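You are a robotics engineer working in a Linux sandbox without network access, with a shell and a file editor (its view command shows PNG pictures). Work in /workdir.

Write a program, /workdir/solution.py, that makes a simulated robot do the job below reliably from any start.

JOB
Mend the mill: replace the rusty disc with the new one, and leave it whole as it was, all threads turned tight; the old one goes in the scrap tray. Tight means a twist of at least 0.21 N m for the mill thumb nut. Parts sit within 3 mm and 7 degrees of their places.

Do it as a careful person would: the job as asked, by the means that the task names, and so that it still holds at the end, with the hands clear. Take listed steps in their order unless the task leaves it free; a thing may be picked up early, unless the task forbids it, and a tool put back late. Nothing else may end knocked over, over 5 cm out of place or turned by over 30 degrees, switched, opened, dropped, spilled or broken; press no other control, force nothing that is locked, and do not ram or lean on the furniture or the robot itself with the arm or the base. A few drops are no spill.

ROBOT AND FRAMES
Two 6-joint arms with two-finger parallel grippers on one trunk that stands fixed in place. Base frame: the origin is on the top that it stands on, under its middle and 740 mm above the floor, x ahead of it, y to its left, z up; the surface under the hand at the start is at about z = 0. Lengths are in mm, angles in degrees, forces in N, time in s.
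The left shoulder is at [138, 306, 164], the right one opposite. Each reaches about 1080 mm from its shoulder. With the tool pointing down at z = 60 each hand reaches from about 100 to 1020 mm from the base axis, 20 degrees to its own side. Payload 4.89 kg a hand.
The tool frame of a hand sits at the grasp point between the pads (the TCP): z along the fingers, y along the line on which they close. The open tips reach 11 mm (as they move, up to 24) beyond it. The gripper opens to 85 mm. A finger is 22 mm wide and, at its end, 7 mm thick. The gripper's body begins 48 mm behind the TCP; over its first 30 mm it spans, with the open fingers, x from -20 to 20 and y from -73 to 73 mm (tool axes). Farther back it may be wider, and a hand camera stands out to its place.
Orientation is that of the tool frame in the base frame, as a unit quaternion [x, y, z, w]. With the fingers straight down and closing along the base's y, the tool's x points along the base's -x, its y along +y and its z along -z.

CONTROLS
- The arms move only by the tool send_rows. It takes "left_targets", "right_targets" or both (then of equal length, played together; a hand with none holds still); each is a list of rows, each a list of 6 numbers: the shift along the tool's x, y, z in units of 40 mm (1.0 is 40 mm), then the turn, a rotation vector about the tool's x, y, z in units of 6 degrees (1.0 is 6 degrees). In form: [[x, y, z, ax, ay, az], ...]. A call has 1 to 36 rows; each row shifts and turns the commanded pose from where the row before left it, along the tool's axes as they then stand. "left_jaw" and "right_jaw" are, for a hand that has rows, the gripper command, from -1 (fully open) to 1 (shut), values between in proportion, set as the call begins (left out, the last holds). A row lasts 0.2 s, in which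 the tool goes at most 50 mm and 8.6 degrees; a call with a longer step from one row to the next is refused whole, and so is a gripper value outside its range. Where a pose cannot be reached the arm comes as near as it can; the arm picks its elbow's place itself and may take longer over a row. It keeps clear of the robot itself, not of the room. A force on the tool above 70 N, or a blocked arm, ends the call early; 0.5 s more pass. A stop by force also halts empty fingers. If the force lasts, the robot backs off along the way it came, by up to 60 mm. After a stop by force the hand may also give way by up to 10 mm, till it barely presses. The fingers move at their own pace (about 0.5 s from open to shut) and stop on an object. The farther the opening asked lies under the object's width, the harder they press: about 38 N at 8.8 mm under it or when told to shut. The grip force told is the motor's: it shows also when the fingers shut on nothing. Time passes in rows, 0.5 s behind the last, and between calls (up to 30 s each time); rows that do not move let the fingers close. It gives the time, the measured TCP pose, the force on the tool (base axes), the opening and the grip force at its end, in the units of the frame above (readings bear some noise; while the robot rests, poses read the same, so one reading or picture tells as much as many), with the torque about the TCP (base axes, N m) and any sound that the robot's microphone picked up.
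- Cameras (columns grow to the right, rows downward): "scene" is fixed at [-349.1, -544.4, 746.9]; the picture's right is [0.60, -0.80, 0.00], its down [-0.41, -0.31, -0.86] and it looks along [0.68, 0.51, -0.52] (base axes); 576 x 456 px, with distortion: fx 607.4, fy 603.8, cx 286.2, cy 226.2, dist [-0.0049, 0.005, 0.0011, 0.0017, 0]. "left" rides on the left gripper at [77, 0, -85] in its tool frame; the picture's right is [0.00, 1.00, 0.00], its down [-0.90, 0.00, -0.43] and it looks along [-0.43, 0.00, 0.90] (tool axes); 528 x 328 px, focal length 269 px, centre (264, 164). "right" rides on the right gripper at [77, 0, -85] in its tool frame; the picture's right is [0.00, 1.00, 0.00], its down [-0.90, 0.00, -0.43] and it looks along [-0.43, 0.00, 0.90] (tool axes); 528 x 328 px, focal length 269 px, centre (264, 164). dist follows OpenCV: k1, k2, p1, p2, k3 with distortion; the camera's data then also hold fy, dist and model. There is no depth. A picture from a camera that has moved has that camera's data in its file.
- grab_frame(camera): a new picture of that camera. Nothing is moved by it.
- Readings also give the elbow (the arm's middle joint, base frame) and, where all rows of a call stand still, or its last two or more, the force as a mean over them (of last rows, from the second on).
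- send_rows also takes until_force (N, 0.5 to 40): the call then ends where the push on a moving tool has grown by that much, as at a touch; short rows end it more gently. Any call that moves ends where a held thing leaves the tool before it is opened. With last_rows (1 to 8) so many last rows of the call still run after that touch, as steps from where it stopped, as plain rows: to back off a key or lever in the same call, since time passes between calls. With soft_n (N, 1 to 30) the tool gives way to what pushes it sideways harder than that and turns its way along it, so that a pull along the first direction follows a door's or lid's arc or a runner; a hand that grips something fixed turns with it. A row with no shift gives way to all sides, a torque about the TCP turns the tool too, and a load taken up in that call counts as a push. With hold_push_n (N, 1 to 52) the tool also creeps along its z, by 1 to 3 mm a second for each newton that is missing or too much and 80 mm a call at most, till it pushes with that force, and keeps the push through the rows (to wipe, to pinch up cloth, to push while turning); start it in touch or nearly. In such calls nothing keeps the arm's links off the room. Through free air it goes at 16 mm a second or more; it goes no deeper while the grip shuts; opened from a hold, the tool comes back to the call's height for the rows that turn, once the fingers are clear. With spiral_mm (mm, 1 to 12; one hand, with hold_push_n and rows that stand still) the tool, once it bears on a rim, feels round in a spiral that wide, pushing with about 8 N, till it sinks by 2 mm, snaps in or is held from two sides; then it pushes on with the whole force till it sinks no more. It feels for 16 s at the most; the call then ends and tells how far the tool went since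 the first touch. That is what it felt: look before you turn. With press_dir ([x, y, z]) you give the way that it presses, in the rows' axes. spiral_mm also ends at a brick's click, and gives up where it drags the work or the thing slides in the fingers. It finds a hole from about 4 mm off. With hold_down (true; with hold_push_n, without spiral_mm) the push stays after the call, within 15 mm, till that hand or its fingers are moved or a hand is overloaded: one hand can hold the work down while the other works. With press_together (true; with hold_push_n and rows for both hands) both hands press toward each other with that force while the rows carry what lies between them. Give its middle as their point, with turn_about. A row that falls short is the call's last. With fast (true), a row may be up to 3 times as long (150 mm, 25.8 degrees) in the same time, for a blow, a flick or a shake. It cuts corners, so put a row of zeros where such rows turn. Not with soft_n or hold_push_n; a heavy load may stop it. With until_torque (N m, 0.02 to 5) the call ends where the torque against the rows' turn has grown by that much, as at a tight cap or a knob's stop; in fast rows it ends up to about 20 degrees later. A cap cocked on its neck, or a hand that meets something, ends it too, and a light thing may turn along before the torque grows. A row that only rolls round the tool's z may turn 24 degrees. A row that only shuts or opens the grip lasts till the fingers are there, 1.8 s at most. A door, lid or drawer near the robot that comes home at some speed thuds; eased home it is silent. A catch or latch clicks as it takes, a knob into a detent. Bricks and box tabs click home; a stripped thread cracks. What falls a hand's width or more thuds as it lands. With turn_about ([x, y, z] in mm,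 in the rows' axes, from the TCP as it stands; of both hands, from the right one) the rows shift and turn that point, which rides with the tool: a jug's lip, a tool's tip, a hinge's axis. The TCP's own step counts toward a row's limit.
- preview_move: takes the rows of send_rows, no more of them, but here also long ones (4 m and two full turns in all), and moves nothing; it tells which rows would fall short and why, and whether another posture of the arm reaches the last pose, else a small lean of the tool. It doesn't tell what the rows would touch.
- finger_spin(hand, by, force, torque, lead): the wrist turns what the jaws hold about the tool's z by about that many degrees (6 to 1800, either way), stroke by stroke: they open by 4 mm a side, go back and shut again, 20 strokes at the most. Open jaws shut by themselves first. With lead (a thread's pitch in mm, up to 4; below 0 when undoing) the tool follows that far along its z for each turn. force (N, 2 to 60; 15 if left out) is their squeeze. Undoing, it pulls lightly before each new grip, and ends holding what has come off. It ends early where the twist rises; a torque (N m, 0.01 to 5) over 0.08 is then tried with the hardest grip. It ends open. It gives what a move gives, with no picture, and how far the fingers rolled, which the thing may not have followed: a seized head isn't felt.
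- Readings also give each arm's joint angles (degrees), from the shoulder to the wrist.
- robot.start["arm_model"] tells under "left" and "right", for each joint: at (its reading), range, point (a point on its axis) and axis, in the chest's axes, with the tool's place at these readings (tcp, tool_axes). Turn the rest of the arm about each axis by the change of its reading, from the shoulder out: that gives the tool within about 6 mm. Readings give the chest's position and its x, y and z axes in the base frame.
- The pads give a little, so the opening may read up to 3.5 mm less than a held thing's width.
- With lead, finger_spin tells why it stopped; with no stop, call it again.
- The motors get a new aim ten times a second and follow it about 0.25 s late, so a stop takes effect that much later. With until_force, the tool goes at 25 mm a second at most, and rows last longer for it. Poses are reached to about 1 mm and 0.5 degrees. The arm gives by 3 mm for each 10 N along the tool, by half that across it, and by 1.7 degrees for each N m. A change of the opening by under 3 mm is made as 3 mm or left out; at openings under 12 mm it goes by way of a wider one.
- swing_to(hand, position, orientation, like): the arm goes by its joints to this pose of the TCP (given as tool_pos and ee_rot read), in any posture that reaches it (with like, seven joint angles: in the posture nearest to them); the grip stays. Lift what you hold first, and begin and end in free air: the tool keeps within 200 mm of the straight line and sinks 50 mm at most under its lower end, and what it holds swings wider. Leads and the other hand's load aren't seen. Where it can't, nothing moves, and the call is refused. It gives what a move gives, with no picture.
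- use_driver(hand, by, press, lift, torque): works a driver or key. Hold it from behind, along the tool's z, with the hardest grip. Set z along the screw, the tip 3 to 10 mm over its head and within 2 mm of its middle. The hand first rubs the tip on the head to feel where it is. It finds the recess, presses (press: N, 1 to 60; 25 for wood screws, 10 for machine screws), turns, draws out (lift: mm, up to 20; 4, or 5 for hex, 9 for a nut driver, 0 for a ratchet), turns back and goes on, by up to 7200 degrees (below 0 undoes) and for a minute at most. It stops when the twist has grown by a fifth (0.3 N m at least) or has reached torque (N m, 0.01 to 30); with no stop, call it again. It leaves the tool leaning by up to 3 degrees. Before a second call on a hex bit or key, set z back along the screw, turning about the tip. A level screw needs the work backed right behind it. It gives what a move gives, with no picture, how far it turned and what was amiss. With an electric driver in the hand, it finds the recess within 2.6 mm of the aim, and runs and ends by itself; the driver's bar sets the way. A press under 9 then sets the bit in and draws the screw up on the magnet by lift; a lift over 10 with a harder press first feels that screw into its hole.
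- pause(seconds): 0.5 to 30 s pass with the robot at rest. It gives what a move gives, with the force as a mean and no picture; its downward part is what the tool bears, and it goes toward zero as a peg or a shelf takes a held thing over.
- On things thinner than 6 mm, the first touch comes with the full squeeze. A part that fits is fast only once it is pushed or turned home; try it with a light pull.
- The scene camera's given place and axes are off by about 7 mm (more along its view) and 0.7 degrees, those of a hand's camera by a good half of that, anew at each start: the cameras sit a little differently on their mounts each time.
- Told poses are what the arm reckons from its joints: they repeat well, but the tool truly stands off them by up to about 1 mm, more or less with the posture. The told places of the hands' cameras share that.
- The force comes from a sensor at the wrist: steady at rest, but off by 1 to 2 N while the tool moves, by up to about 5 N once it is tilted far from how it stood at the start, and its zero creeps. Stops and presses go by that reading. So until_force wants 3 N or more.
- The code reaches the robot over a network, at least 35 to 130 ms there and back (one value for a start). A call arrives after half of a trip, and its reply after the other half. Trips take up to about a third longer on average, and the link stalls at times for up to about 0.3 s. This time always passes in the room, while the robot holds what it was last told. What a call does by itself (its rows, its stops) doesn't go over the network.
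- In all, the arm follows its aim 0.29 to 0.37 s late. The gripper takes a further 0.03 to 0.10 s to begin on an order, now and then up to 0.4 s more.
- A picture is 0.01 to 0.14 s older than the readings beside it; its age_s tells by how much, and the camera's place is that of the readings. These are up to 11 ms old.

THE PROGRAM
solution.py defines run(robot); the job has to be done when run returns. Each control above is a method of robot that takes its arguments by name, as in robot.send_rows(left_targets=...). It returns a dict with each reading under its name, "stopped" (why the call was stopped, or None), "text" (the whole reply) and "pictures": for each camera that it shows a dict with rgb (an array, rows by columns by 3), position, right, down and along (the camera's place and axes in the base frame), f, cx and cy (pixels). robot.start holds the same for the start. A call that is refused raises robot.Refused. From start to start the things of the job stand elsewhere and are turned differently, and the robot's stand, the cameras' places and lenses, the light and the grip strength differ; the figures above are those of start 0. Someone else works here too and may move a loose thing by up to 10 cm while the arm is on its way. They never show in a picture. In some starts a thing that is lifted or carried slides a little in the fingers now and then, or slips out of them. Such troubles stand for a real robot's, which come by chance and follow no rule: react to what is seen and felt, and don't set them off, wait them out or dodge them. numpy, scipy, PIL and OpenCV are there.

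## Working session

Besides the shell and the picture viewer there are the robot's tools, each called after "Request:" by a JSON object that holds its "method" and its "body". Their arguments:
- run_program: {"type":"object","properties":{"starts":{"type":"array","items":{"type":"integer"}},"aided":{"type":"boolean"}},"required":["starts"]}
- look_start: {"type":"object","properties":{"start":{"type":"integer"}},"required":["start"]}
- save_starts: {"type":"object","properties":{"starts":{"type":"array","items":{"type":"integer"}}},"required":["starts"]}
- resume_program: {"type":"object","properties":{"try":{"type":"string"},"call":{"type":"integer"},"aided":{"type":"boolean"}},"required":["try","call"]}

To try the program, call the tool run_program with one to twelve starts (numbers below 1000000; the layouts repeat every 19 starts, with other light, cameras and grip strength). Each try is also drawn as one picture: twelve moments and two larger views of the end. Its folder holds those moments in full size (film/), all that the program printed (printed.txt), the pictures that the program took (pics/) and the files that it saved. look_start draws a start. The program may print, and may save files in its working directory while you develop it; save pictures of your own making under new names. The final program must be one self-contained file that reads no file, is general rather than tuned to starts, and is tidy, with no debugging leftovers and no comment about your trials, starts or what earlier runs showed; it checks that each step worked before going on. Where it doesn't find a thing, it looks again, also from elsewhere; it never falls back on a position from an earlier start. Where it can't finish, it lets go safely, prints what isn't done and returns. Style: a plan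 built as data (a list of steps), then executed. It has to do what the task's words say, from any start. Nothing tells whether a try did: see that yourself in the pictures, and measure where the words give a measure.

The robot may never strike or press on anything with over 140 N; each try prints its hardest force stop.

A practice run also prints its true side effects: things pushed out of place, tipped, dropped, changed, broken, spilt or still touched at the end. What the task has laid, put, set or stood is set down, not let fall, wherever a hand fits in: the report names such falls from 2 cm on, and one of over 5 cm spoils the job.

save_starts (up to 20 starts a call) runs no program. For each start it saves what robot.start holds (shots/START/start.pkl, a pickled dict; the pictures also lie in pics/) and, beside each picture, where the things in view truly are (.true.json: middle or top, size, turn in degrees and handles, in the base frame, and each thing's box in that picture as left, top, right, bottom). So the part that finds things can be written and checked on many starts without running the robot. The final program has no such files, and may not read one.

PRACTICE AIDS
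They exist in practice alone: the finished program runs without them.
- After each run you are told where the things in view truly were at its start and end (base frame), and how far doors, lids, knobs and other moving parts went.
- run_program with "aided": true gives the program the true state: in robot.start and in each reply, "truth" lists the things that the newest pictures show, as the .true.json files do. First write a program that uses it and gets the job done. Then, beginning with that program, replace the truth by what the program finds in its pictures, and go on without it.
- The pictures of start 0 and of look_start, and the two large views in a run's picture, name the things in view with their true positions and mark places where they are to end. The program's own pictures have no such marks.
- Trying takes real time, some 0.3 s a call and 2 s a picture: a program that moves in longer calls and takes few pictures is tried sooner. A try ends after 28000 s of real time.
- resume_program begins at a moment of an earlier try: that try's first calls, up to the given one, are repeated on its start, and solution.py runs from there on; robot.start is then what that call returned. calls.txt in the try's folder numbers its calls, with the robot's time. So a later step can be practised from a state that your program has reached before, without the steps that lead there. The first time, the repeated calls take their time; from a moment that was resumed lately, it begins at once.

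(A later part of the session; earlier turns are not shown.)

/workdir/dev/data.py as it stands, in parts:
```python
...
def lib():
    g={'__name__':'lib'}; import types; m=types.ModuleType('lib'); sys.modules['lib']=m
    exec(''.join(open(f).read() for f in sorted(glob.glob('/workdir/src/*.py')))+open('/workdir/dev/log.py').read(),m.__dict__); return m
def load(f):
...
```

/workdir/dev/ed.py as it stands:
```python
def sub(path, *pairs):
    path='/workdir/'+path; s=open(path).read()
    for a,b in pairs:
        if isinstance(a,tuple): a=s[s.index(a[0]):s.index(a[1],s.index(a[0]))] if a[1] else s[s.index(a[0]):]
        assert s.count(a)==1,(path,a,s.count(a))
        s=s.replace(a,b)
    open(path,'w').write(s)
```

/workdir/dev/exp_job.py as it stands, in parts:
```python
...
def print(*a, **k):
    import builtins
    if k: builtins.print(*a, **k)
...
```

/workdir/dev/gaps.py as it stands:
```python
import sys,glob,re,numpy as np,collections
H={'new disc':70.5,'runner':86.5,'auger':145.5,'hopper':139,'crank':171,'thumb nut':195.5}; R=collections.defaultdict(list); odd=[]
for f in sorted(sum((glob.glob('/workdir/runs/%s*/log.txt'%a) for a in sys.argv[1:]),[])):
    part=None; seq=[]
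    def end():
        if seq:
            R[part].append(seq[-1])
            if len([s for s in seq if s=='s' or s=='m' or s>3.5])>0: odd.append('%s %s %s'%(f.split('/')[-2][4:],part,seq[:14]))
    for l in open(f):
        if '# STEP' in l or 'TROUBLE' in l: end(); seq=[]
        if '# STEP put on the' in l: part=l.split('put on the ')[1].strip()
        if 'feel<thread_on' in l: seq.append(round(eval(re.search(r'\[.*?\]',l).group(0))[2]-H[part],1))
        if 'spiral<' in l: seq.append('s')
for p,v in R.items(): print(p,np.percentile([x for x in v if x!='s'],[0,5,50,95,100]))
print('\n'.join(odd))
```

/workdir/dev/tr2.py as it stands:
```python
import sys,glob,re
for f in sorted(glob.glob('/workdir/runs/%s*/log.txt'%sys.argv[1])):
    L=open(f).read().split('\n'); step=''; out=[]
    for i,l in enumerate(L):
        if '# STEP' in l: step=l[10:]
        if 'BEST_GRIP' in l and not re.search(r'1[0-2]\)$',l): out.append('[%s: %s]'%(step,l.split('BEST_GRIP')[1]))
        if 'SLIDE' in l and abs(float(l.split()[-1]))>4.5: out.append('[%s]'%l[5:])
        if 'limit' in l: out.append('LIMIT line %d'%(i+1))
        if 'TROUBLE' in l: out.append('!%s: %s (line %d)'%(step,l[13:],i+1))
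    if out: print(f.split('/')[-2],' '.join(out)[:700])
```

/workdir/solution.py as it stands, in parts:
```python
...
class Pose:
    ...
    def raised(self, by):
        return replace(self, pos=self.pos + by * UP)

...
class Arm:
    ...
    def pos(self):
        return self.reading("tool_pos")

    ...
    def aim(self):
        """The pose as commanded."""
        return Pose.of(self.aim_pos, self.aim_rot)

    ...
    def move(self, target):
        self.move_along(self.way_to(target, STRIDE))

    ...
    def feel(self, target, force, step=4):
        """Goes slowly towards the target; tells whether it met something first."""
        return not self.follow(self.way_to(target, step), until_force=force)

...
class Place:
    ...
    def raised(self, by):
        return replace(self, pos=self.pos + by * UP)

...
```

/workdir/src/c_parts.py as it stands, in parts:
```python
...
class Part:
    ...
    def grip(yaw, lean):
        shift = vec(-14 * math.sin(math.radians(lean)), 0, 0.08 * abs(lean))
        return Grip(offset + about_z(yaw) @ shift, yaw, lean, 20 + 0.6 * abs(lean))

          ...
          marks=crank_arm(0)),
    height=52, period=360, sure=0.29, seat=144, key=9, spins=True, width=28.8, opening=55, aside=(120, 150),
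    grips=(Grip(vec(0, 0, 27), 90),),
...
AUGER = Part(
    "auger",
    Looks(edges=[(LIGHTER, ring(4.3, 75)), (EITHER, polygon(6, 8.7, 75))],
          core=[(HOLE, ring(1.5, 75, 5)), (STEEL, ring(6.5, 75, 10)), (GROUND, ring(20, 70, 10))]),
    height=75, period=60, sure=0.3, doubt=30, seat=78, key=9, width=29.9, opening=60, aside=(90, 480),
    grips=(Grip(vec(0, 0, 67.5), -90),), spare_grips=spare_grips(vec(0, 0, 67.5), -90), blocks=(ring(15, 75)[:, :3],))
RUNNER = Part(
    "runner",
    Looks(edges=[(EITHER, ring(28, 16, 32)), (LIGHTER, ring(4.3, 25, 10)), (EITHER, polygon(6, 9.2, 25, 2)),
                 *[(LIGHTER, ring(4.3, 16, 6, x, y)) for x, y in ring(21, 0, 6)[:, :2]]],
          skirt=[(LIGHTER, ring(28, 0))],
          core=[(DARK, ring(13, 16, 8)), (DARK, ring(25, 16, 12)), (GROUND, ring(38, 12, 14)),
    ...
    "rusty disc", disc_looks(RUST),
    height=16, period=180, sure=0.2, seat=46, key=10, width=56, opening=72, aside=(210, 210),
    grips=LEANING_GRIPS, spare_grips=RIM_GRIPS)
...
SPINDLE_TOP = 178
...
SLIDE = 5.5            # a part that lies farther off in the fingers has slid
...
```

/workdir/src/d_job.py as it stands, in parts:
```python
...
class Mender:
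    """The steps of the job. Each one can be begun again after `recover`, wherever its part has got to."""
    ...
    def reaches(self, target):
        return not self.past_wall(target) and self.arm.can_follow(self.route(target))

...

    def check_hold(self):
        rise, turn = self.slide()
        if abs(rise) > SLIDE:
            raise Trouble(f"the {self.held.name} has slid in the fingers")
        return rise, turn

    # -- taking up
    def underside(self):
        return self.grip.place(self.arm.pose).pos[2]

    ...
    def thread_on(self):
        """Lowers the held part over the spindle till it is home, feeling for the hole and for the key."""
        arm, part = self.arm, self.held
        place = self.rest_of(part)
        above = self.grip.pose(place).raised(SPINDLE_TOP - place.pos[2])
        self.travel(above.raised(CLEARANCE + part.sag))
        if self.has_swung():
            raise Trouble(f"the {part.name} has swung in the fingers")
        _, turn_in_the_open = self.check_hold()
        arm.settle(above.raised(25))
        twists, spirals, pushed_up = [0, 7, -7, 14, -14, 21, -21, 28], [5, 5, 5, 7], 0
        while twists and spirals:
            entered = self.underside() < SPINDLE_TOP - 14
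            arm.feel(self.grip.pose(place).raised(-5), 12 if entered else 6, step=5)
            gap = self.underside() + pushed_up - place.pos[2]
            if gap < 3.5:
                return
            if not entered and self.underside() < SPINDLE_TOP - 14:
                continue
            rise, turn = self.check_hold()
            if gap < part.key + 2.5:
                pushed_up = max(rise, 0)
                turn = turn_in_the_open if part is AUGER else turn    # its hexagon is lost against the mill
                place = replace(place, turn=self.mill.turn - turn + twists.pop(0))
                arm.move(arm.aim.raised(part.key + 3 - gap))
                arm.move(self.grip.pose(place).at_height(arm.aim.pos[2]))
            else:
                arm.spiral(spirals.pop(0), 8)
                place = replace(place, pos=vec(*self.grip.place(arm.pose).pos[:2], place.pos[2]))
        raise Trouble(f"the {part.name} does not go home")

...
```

Request:
{"method": "run_program", "body": {"starts": [127,124,132,133,134,135,136,137,138,139,140,141], "aided": true}}

```text
start 127: the program ran to its end; ended at 772 s after 435 calls; force stops 0; side effects: none; picture: runs/039_start127/film.png
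truly, at the start (base frame, mm): new disc middle [144.0, 217.0, 8.0], turned -33.0 degrees; mill runner middle [270.0, 140.0, 74.0], turned -90.0 degrees; feed auger middle [270.0, 140.0, 115.0], turned -90.0 degrees; corn hopper middle [270.0, 140.0, 89.0], turned -90.0 degrees; mill crank middle [270.0, 100.0, 170.0], turned -90.0 degrees; mill thumb nut middle [270.0, 140.0, 171.0], turned -90.0 degrees; scrap top [330.0, 440.0, 4.0], turned -90.0 degrees; corn mill leaflet middle [510.0, -122.0, 133.0], turned -84.0 degrees; scrap tray middle [330.0, 440.0, 13.0], turned -90.0 degrees
truly, at the end (base frame, mm): new disc middle [270.0, 141.0, 54.0], turned -90.0 degrees; mill runner middle [271.0, 140.0, 74.0], turned -90.0 degrees; feed auger middle [270.0, 140.0, 115.0], turned -90.0 degrees; corn hopper middle [271.0, 139.0, 89.0], turned -89.0 degrees; mill crank middle [270.0, 101.0, 170.0], turned -90.0 degrees; mill thumb nut middle [270.0, 140.0, 171.0], turned 105.0 degrees; rusty disc middle [330.0, 440.0, 12.0], turned -90.0 degrees; scrap top [330.0, 440.0, 4.0], turned -90.0 degrees
The mill is mended.

start 124: the program ran to its end; ended at 703 s after 447 calls; force stops 0; side effects: none; picture: runs/039_start124/film.png
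truly, at the start (base frame, mm): new disc middle [287.0, 13.0, 8.0], turned 142.0 degrees; mill runner middle [420.0, 90.0, 74.0], turned -90.0 degrees; feed auger middle [420.0, 90.0, 115.0], turned -90.0 degrees; corn hopper middle [420.0, 90.0, 89.0], turned -90.0 degrees; mill crank middle [420.0, 50.0, 170.0], turned -90.0 degrees; mill thumb nut middle [420.0, 90.0, 171.0], turned -90.0 degrees; scrap top [480.0, 390.0, 4.0], turned -90.0 degrees; corn mill leaflet middle [702.0, -56.0, 133.0], turned -91.0 degrees; scrap tray middle [480.0, 390.0, 13.0], turned -90.0 degrees
truly, at the end (base frame, mm): new disc middle [420.0, 91.0, 54.0], turned 91.0 degrees; mill runner middle [420.0, 90.0, 74.0], turned -89.0 degrees; feed auger middle [420.0, 90.0, 115.0], turned -92.0 degrees; corn hopper middle [420.0, 90.0, 89.0], turned -90.0 degrees; mill crank middle [420.0, 51.0, 170.0], turned -90.0 degrees; mill thumb nut middle [420.0, 90.0, 171.0], turned 163.0 degrees; rusty disc middle [480.0, 389.0, 12.0], turned -90.0 degrees; scrap top [480.0, 390.0, 4.0], turned -90.0 degrees
Could not put on the runner: the part slipped out of the fingers.
The mill is mended.

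start 132: the program ran to its end; ended at 770 s after 467 calls; force stops 0; side effects: none; picture: runs/039_start132/film.png
truly, at the start (base frame, mm): new disc middle [338.0, -88.0, 8.0], turned -15.0 degrees; mill runner middle [420.0, 90.0, 74.0], turned -90.0 degrees; feed auger middle [420.0, 90.0, 115.0], turned -90.0 degrees; corn hopper middle [420.0, 90.0, 89.0], turned -90.0 degrees; mill crank middle [420.0, 50.0, 170.0], turned -90.0 degrees; mill thumb nut middle [420.0, 90.0, 171.0], turned -90.0 degrees; scrap top [480.0, 390.0, 4.0], turned -90.0 degrees; corn mill leaflet middle [641.0, -267.0, 133.0], turned -76.0 degrees; scrap tray middle [480.0, 390.0, 13.0], turned -90.0 degrees
truly, at the end (base frame, mm): new disc middle [420.0, 89.0, 54.0], turned -91.0 degrees; mill runner middle [420.0, 90.0, 74.0], turned -89.0 degrees; feed auger middle [420.0, 90.0, 115.0], turned -86.0 degrees; corn hopper middle [420.0, 89.0, 89.0], turned -91.0 degrees; mill crank middle [421.0, 51.0, 170.0], turned -89.0 degrees; mill thumb nut middle [420.0, 90.0, 171.0], turned 144.0 degrees; rusty disc middle [480.0, 391.0, 12.0], turned -90.0 degrees; scrap top [480.0, 390.0, 4.0], turned -90.0 degrees
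Could not take off the runner: the part slipped out of the fingers.
Could not put on the auger: the part slipped out of the fingers.
The mill is mended.

start 133: the program ran to its end; ended at 700 s after 428 calls; force stops 0; side effects: none; picture: runs/039_start133/film.png
truly, at the start (base frame, mm): new disc middle [207.0, -25.0, 8.0], turned -167.0 degrees; feed auger middle [320.0, 90.0, 115.0], turned -90.0 degrees; corn hopper middle [320.0, 90.0, 89.0], turned -90.0 degrees; mill crank middle [320.0, 50.0, 170.0], turned -90.0 degrees; mill thumb nut middle [320.0, 90.0, 171.0], turned -90.0 degrees; scrap top [380.0, 390.0, 4.0], turned -90.0 degrees; scrap tray middle [380.0, 390.0, 13.0], turned -90.0 degrees; corn mill leaflet middle [507.0, -264.0, 133.0], turned -102.0 degrees
truly, at the end (base frame, mm): new disc middle [320.0, 91.0, 54.0], turned 91.0 degrees; mill runner middle [320.0, 90.0, 74.0], turned -90.0 degrees; feed auger middle [320.0, 90.0, 115.0], turned -90.0 degrees; corn hopper middle [321.0, 91.0, 89.0], turned -90.0 degrees; mill crank middle [319.0, 51.0, 170.0], turned -92.0 degrees; mill thumb nut middle [320.0, 90.0, 171.0], turned 149.0 degrees; rusty disc middle [382.0, 387.0, 12.0], turned -90.0 degrees; scrap top [380.0, 390.0, 4.0], turned -90.0 degrees; scrap tray middle [380.0, 390.0, 13.0], turned -90.0 degrees
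The mill is mended.

start 134: the program ran to its end; ended at 744 s after 440 calls; force stops 0; side effects: none; picture: runs/039_start134/film.png
truly, at the start (base frame, mm): new disc middle [244.0, -193.0, 8.0], turned -52.0 degrees; feed auger middle [270.0, 40.0, 115.0], turned -90.0 degrees; corn hopper middle [270.0, 40.0, 89.0], turned -90.0 degrees; mill crank middle [270.0, 0.0, 170.0], turned -90.0 degrees; mill thumb nut middle [270.0, 40.0, 171.0], turned -90.0 degrees; scrap top [330.0, 340.0, 4.0], turned -90.0 degrees; corn mill leaflet middle [551.0, -181.0, 133.0], turned -96.0 degrees; scrap tray middle [330.0, 340.0, 13.0], turned -90.0 degrees
truly, at the end (base frame, mm): new disc middle [270.0, 40.0, 54.0], turned -90.0 degrees; mill runner middle [270.0, 40.0, 74.0], turned -90.0 degrees; feed auger middle [270.0, 40.0, 115.0], turned -90.0 degrees; corn hopper middle [270.0, 39.0, 89.0], turned -90.0 degrees; mill crank middle [270.0, 1.0, 170.0], turned -90.0 degrees; mill thumb nut middle [270.0, 40.0, 171.0], turned 150.0 degrees; rusty disc middle [331.0, 341.0, 12.0], turned -93.0 degrees; scrap top [330.0, 340.0, 4.0], turned -90.0 degrees; scrap tray middle [330.0, 340.0, 13.0], turned -90.0 degrees
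The mill is mended.

start 135: the program ran to its end; ended at 715 s after 440 calls; force stops 0; side effects: none; picture: runs/039_start135/film.png
truly, at the start (base frame, mm): new disc middle [271.0, -240.0, 8.0], turned -38.0 degrees; feed auger middle [270.0, -110.0, 115.0], turned -90.0 degrees; corn hopper middle [270.0, -110.0, 89.0], turned -90.0 degrees; mill crank middle [270.0, -150.0, 170.0], turned -90.0 degrees; mill thumb nut middle [270.0, -110.0, 171.0], turned -90.0 degrees; corn mill leaflet middle [483.0, -380.0, 133.0], turned -91.0 degrees; scrap tray middle [330.0, 190.0, 13.0], turned -90.0 degrees
truly, at the end (base frame, mm): new disc middle [270.0, -110.0, 54.0], turned -89.0 degrees; mill runner middle [270.0, -110.0, 74.0], turned -90.0 degrees; feed auger middle [270.0, -110.0, 115.0], turned -91.0 degrees; corn hopper middle [270.0, -110.0, 89.0], turned -90.0 degrees; mill crank middle [270.0, -149.0, 170.0], turned -91.0 degrees; mill thumb nut middle [270.0, -110.0, 171.0], turned 162.0 degrees; rusty disc middle [331.0, 190.0, 12.0], turned -90.0 degrees; scrap top [330.0, 190.0, 4.0], turned -90.0 degrees; scrap tray middle [330.0, 190.0, 13.0], turned -90.0 degrees
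The mill is mended.

start 136: the program ran to its end; ended at 702 s after 407 calls; force stops 0; side effects: none; picture: runs/039_start136/film.png
truly, at the start (base frame, mm): new disc middle [323.0, -214.0, 8.0], turned -131.0 degrees; mill runner middle [220.0, -60.0, 74.0], turned -90.0 degrees; feed auger middle [220.0, -60.0, 115.0], turned -90.0 degrees; corn hopper middle [220.0, -60.0, 89.0], turned -90.0 degrees; mill crank middle [220.0, -100.0, 170.0], turned -90.0 degrees; mill thumb nut middle [220.0, -60.0, 171.0], turned -90.0 degrees; scrap top [280.0, 240.0, 4.0], turned -90.0 degrees; corn mill leaflet middle [506.0, -370.0, 133.0], turned -85.0 degrees; scrap tray middle [280.0, 240.0, 13.0], turned -90.0 degrees
truly, at the end (base frame, mm): new disc middle [220.0, -60.0, 54.0], turned 91.0 degrees; mill runner middle [220.0, -60.0, 74.0], turned -90.0 degrees; feed auger middle [220.0, -59.0, 115.0], turned -90.0 degrees; corn hopper middle [220.0, -60.0, 89.0], turned -89.0 degrees; mill crank middle [218.0, -99.0, 170.0], turned -93.0 degrees; mill thumb nut middle [220.0, -60.0, 171.0], turned 166.0 degrees; rusty disc middle [280.0, 238.0, 12.0], turned 180.0 degrees; scrap top [280.0, 240.0, 4.0], turned -90.0 degrees; scrap tray middle [280.0, 240.0, 13.0], turned -90.0 degrees
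The mill is mended.

start 137: the program ran to its end; ended at 690 s after 422 calls; force stops 0; side effects: none; picture: runs/039_start137/film.png
truly, at the start (base frame, mm): new disc middle [182.0, -217.0, 8.0], turned 33.0 degrees; mill runner middle [220.0, -60.0, 74.0], turned -90.0 degrees; feed auger middle [220.0, -60.0, 115.0], turned -90.0 degrees; corn hopper middle [220.0, -60.0, 89.0], turned -90.0 degrees; mill crank middle [220.0, -100.0, 170.0], turned -90.0 degrees; mill thumb nut middle [220.0, -60.0, 171.0], turned -90.0 degrees; scrap top [280.0, 240.0, 4.0], turned -90.0 degrees; corn mill leaflet middle [452.0, -319.0, 133.0], turned -109.0 degrees
truly, at the end (base frame, mm): new disc middle [220.0, -59.0, 54.0], turned -90.0 degrees; mill runner middle [220.0, -60.0, 74.0], turned -90.0 degrees; feed auger middle [220.0, -60.0, 115.0], turned -90.0 degrees; corn hopper middle [220.0, -60.0, 89.0], turned -90.0 degrees; mill crank middle [220.0, -99.0, 170.0], turned -90.0 degrees; mill thumb nut middle [220.0, -60.0, 171.0], turned 161.0 degrees; rusty disc middle [282.0, 239.0, 12.0], turned 180.0 degrees; scrap top [280.0, 240.0, 4.0], turned -90.0 degrees; scrap tray middle [280.0, 240.0, 13.0], turned -90.0 degrees
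The mill is mended.

start 138: the program ran to its end; ended at 755 s after 439 calls; force stops 0; side effects: none; picture: runs/039_start138/film.png
truly, at the start (base frame, mm): new disc middle [365.0, -89.0, 8.0], turned -68.0 degrees; mill runner middle [370.0, 140.0, 74.0], turned -90.0 degrees; feed auger middle [370.0, 140.0, 115.0], turned -90.0 degrees; corn hopper middle [370.0, 140.0, 89.0], turned -90.0 degrees; mill crank middle [370.0, 100.0, 170.0], turned -90.0 degrees; mill thumb nut middle [370.0, 140.0, 171.0], turned -90.0 degrees; scrap top [430.0, 440.0, 4.0], turned -90.0 degrees; corn mill leaflet middle [630.0, -87.0, 133.0], turned -77.0 degrees; scrap tray middle [430.0, 440.0, 13.0], turned -90.0 degrees
truly, at the end (base frame, mm): new disc middle [370.0, 141.0, 54.0], turned -91.0 degrees; mill runner middle [370.0, 140.0, 74.0], turned -90.0 degrees; feed auger middle [370.0, 140.0, 115.0], turned -90.0 degrees; corn hopper middle [370.0, 140.0, 89.0], turned -90.0 degrees; mill crank middle [370.0, 101.0, 170.0], turned -90.0 degrees; mill thumb nut middle [370.0, 140.0, 171.0], turned 163.0 degrees; rusty disc middle [430.0, 440.0, 12.0], turned -94.0 degrees; scrap top [430.0, 440.0, 4.0], turned -90.0 degrees
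Could not put on the new disc: the fingers did not get the new disc.
The mill is mended.

start 139: the program ran to its end; ended at 731 s after 454 calls; force stops 0; side effects: none; picture: runs/039_start139/film.png
truly, at the start (base frame, mm): new disc middle [243.0, -198.0, 8.0], turned 133.0 degrees; mill runner middle [370.0, -110.0, 74.0], turned -90.0 degrees; feed auger middle [370.0, -110.0, 115.0], turned -90.0 degrees; corn hopper middle [370.0, -110.0, 89.0], turned -90.0 degrees; mill crank middle [370.0, -150.0, 170.0], turned -90.0 degrees; mill thumb nut middle [370.0, -110.0, 171.0], turned -90.0 degrees; scrap top [430.0, 190.0, 4.0], turned -90.0 degrees; corn mill leaflet middle [656.0, -369.0, 133.0], turned -83.0 degrees; scrap tray middle [430.0, 190.0, 13.0], turned -90.0 degrees
truly, at the end (base frame, mm): new disc middle [370.0, -109.0, 54.0], turned 90.0 degrees; mill runner middle [370.0, -111.0, 74.0], turned -90.0 degrees; feed auger middle [370.0, -110.0, 115.0], turned -90.0 degrees; corn hopper middle [371.0, -109.0, 89.0], turned -90.0 degrees; mill crank middle [370.0, -149.0, 170.0], turned -91.0 degrees; mill thumb nut middle [370.0, -110.0, 171.0], turned 162.0 degrees; rusty disc middle [433.0, 191.0, 12.0], turned -46.0 degrees; scrap top [430.0, 190.0, 4.0], turned -90.0 degrees; scrap tray middle [430.0, 190.0, 13.0], turned -90.0 degrees
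Could not take off the crank: the part slipped out of the fingers.
Could not put the rusty disc in the scrap tray: the part slipped out of the fingers.
The mill is mended.

start 140: the program ran to its end; ended at 736 s after 417 calls; force stops 0; side effects: none; picture: runs/039_start140/film.png
truly, at the start (base frame, mm): new disc middle [261.0, -34.0, 8.0], turned -80.0 degrees; mill runner middle [420.0, 40.0, 74.0], turned -90.0 degrees; feed auger middle [420.0, 40.0, 115.0], turned -90.0 degrees; corn hopper middle [420.0, 40.0, 89.0], turned -90.0 degrees; mill crank middle [420.0, 0.0, 170.0], turned -90.0 degrees; mill thumb nut middle [420.0, 40.0, 171.0], turned -90.0 degrees; scrap top [480.0, 340.0, 4.0], turned -90.0 degrees; corn mill leaflet middle [680.0, -231.0, 133.0], turned -105.0 degrees; scrap tray middle [480.0, 340.0, 13.0], turned -90.0 degrees
truly, at the end (base frame, mm): new disc middle [420.0, 40.0, 54.0], turned -91.0 degrees; mill runner middle [420.0, 40.0, 74.0], turned -90.0 degrees; feed auger middle [420.0, 40.0, 115.0], turned -90.0 degrees; corn hopper middle [420.0, 39.0, 89.0], turned -90.0 degrees; mill crank middle [420.0, 1.0, 170.0], turned -90.0 degrees; mill thumb nut middle [420.0, 40.0, 171.0], turned 166.0 degrees; rusty disc middle [480.0, 341.0, 12.0], turned -90.0 degrees; scrap top [480.0, 340.0, 4.0], turned -90.0 degrees
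The mill is mended.

start 141: the program ran to its end; ended at 688 s after 427 calls; force stops 0; side effects: none; picture: runs/039_start141/film.png
truly, at the start (base frame, mm): new disc middle [197.0, -206.0, 8.0], turned 87.0 degrees; mill runner middle [370.0, -110.0, 74.0], turned -90.0 degrees; feed auger middle [370.0, -110.0, 115.0], turned -90.0 degrees; corn hopper middle [370.0, -110.0, 89.0], turned -90.0 degrees; mill crank middle [370.0, -150.0, 170.0], turned -90.0 degrees; mill thumb nut middle [370.0, -110.0, 171.0], turned -90.0 degrees; scrap top [430.0, 190.0, 4.0], turned -90.0 degrees; corn mill leaflet middle [577.0, -401.0, 133.0], turned -88.0 degrees; scrap tray middle [430.0, 190.0, 13.0], turned -90.0 degrees
truly, at the end (base frame, mm): new disc middle [370.0, -109.0, 54.0], turned 91.0 degrees; mill runner middle [370.0, -110.0, 74.0], turned -90.0 degrees; feed auger middle [370.0, -110.0, 115.0], turned -90.0 degrees; corn hopper middle [370.0, -109.0, 89.0], turned -90.0 degrees; mill crank middle [370.0, -149.0, 170.0], turned -90.0 degrees; mill thumb nut middle [370.0, -110.0, 171.0], turned 163.0 degrees; rusty disc middle [430.0, 191.0, 12.0], turned -45.0 degrees; scrap top [430.0, 190.0, 4.0], turned -90.0 degrees; scrap tray middle [430.0, 190.0, 13.0], turned -90.0 degrees
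Could not put on the new disc: the fingers did not get the new disc.
The mill is mended.
```

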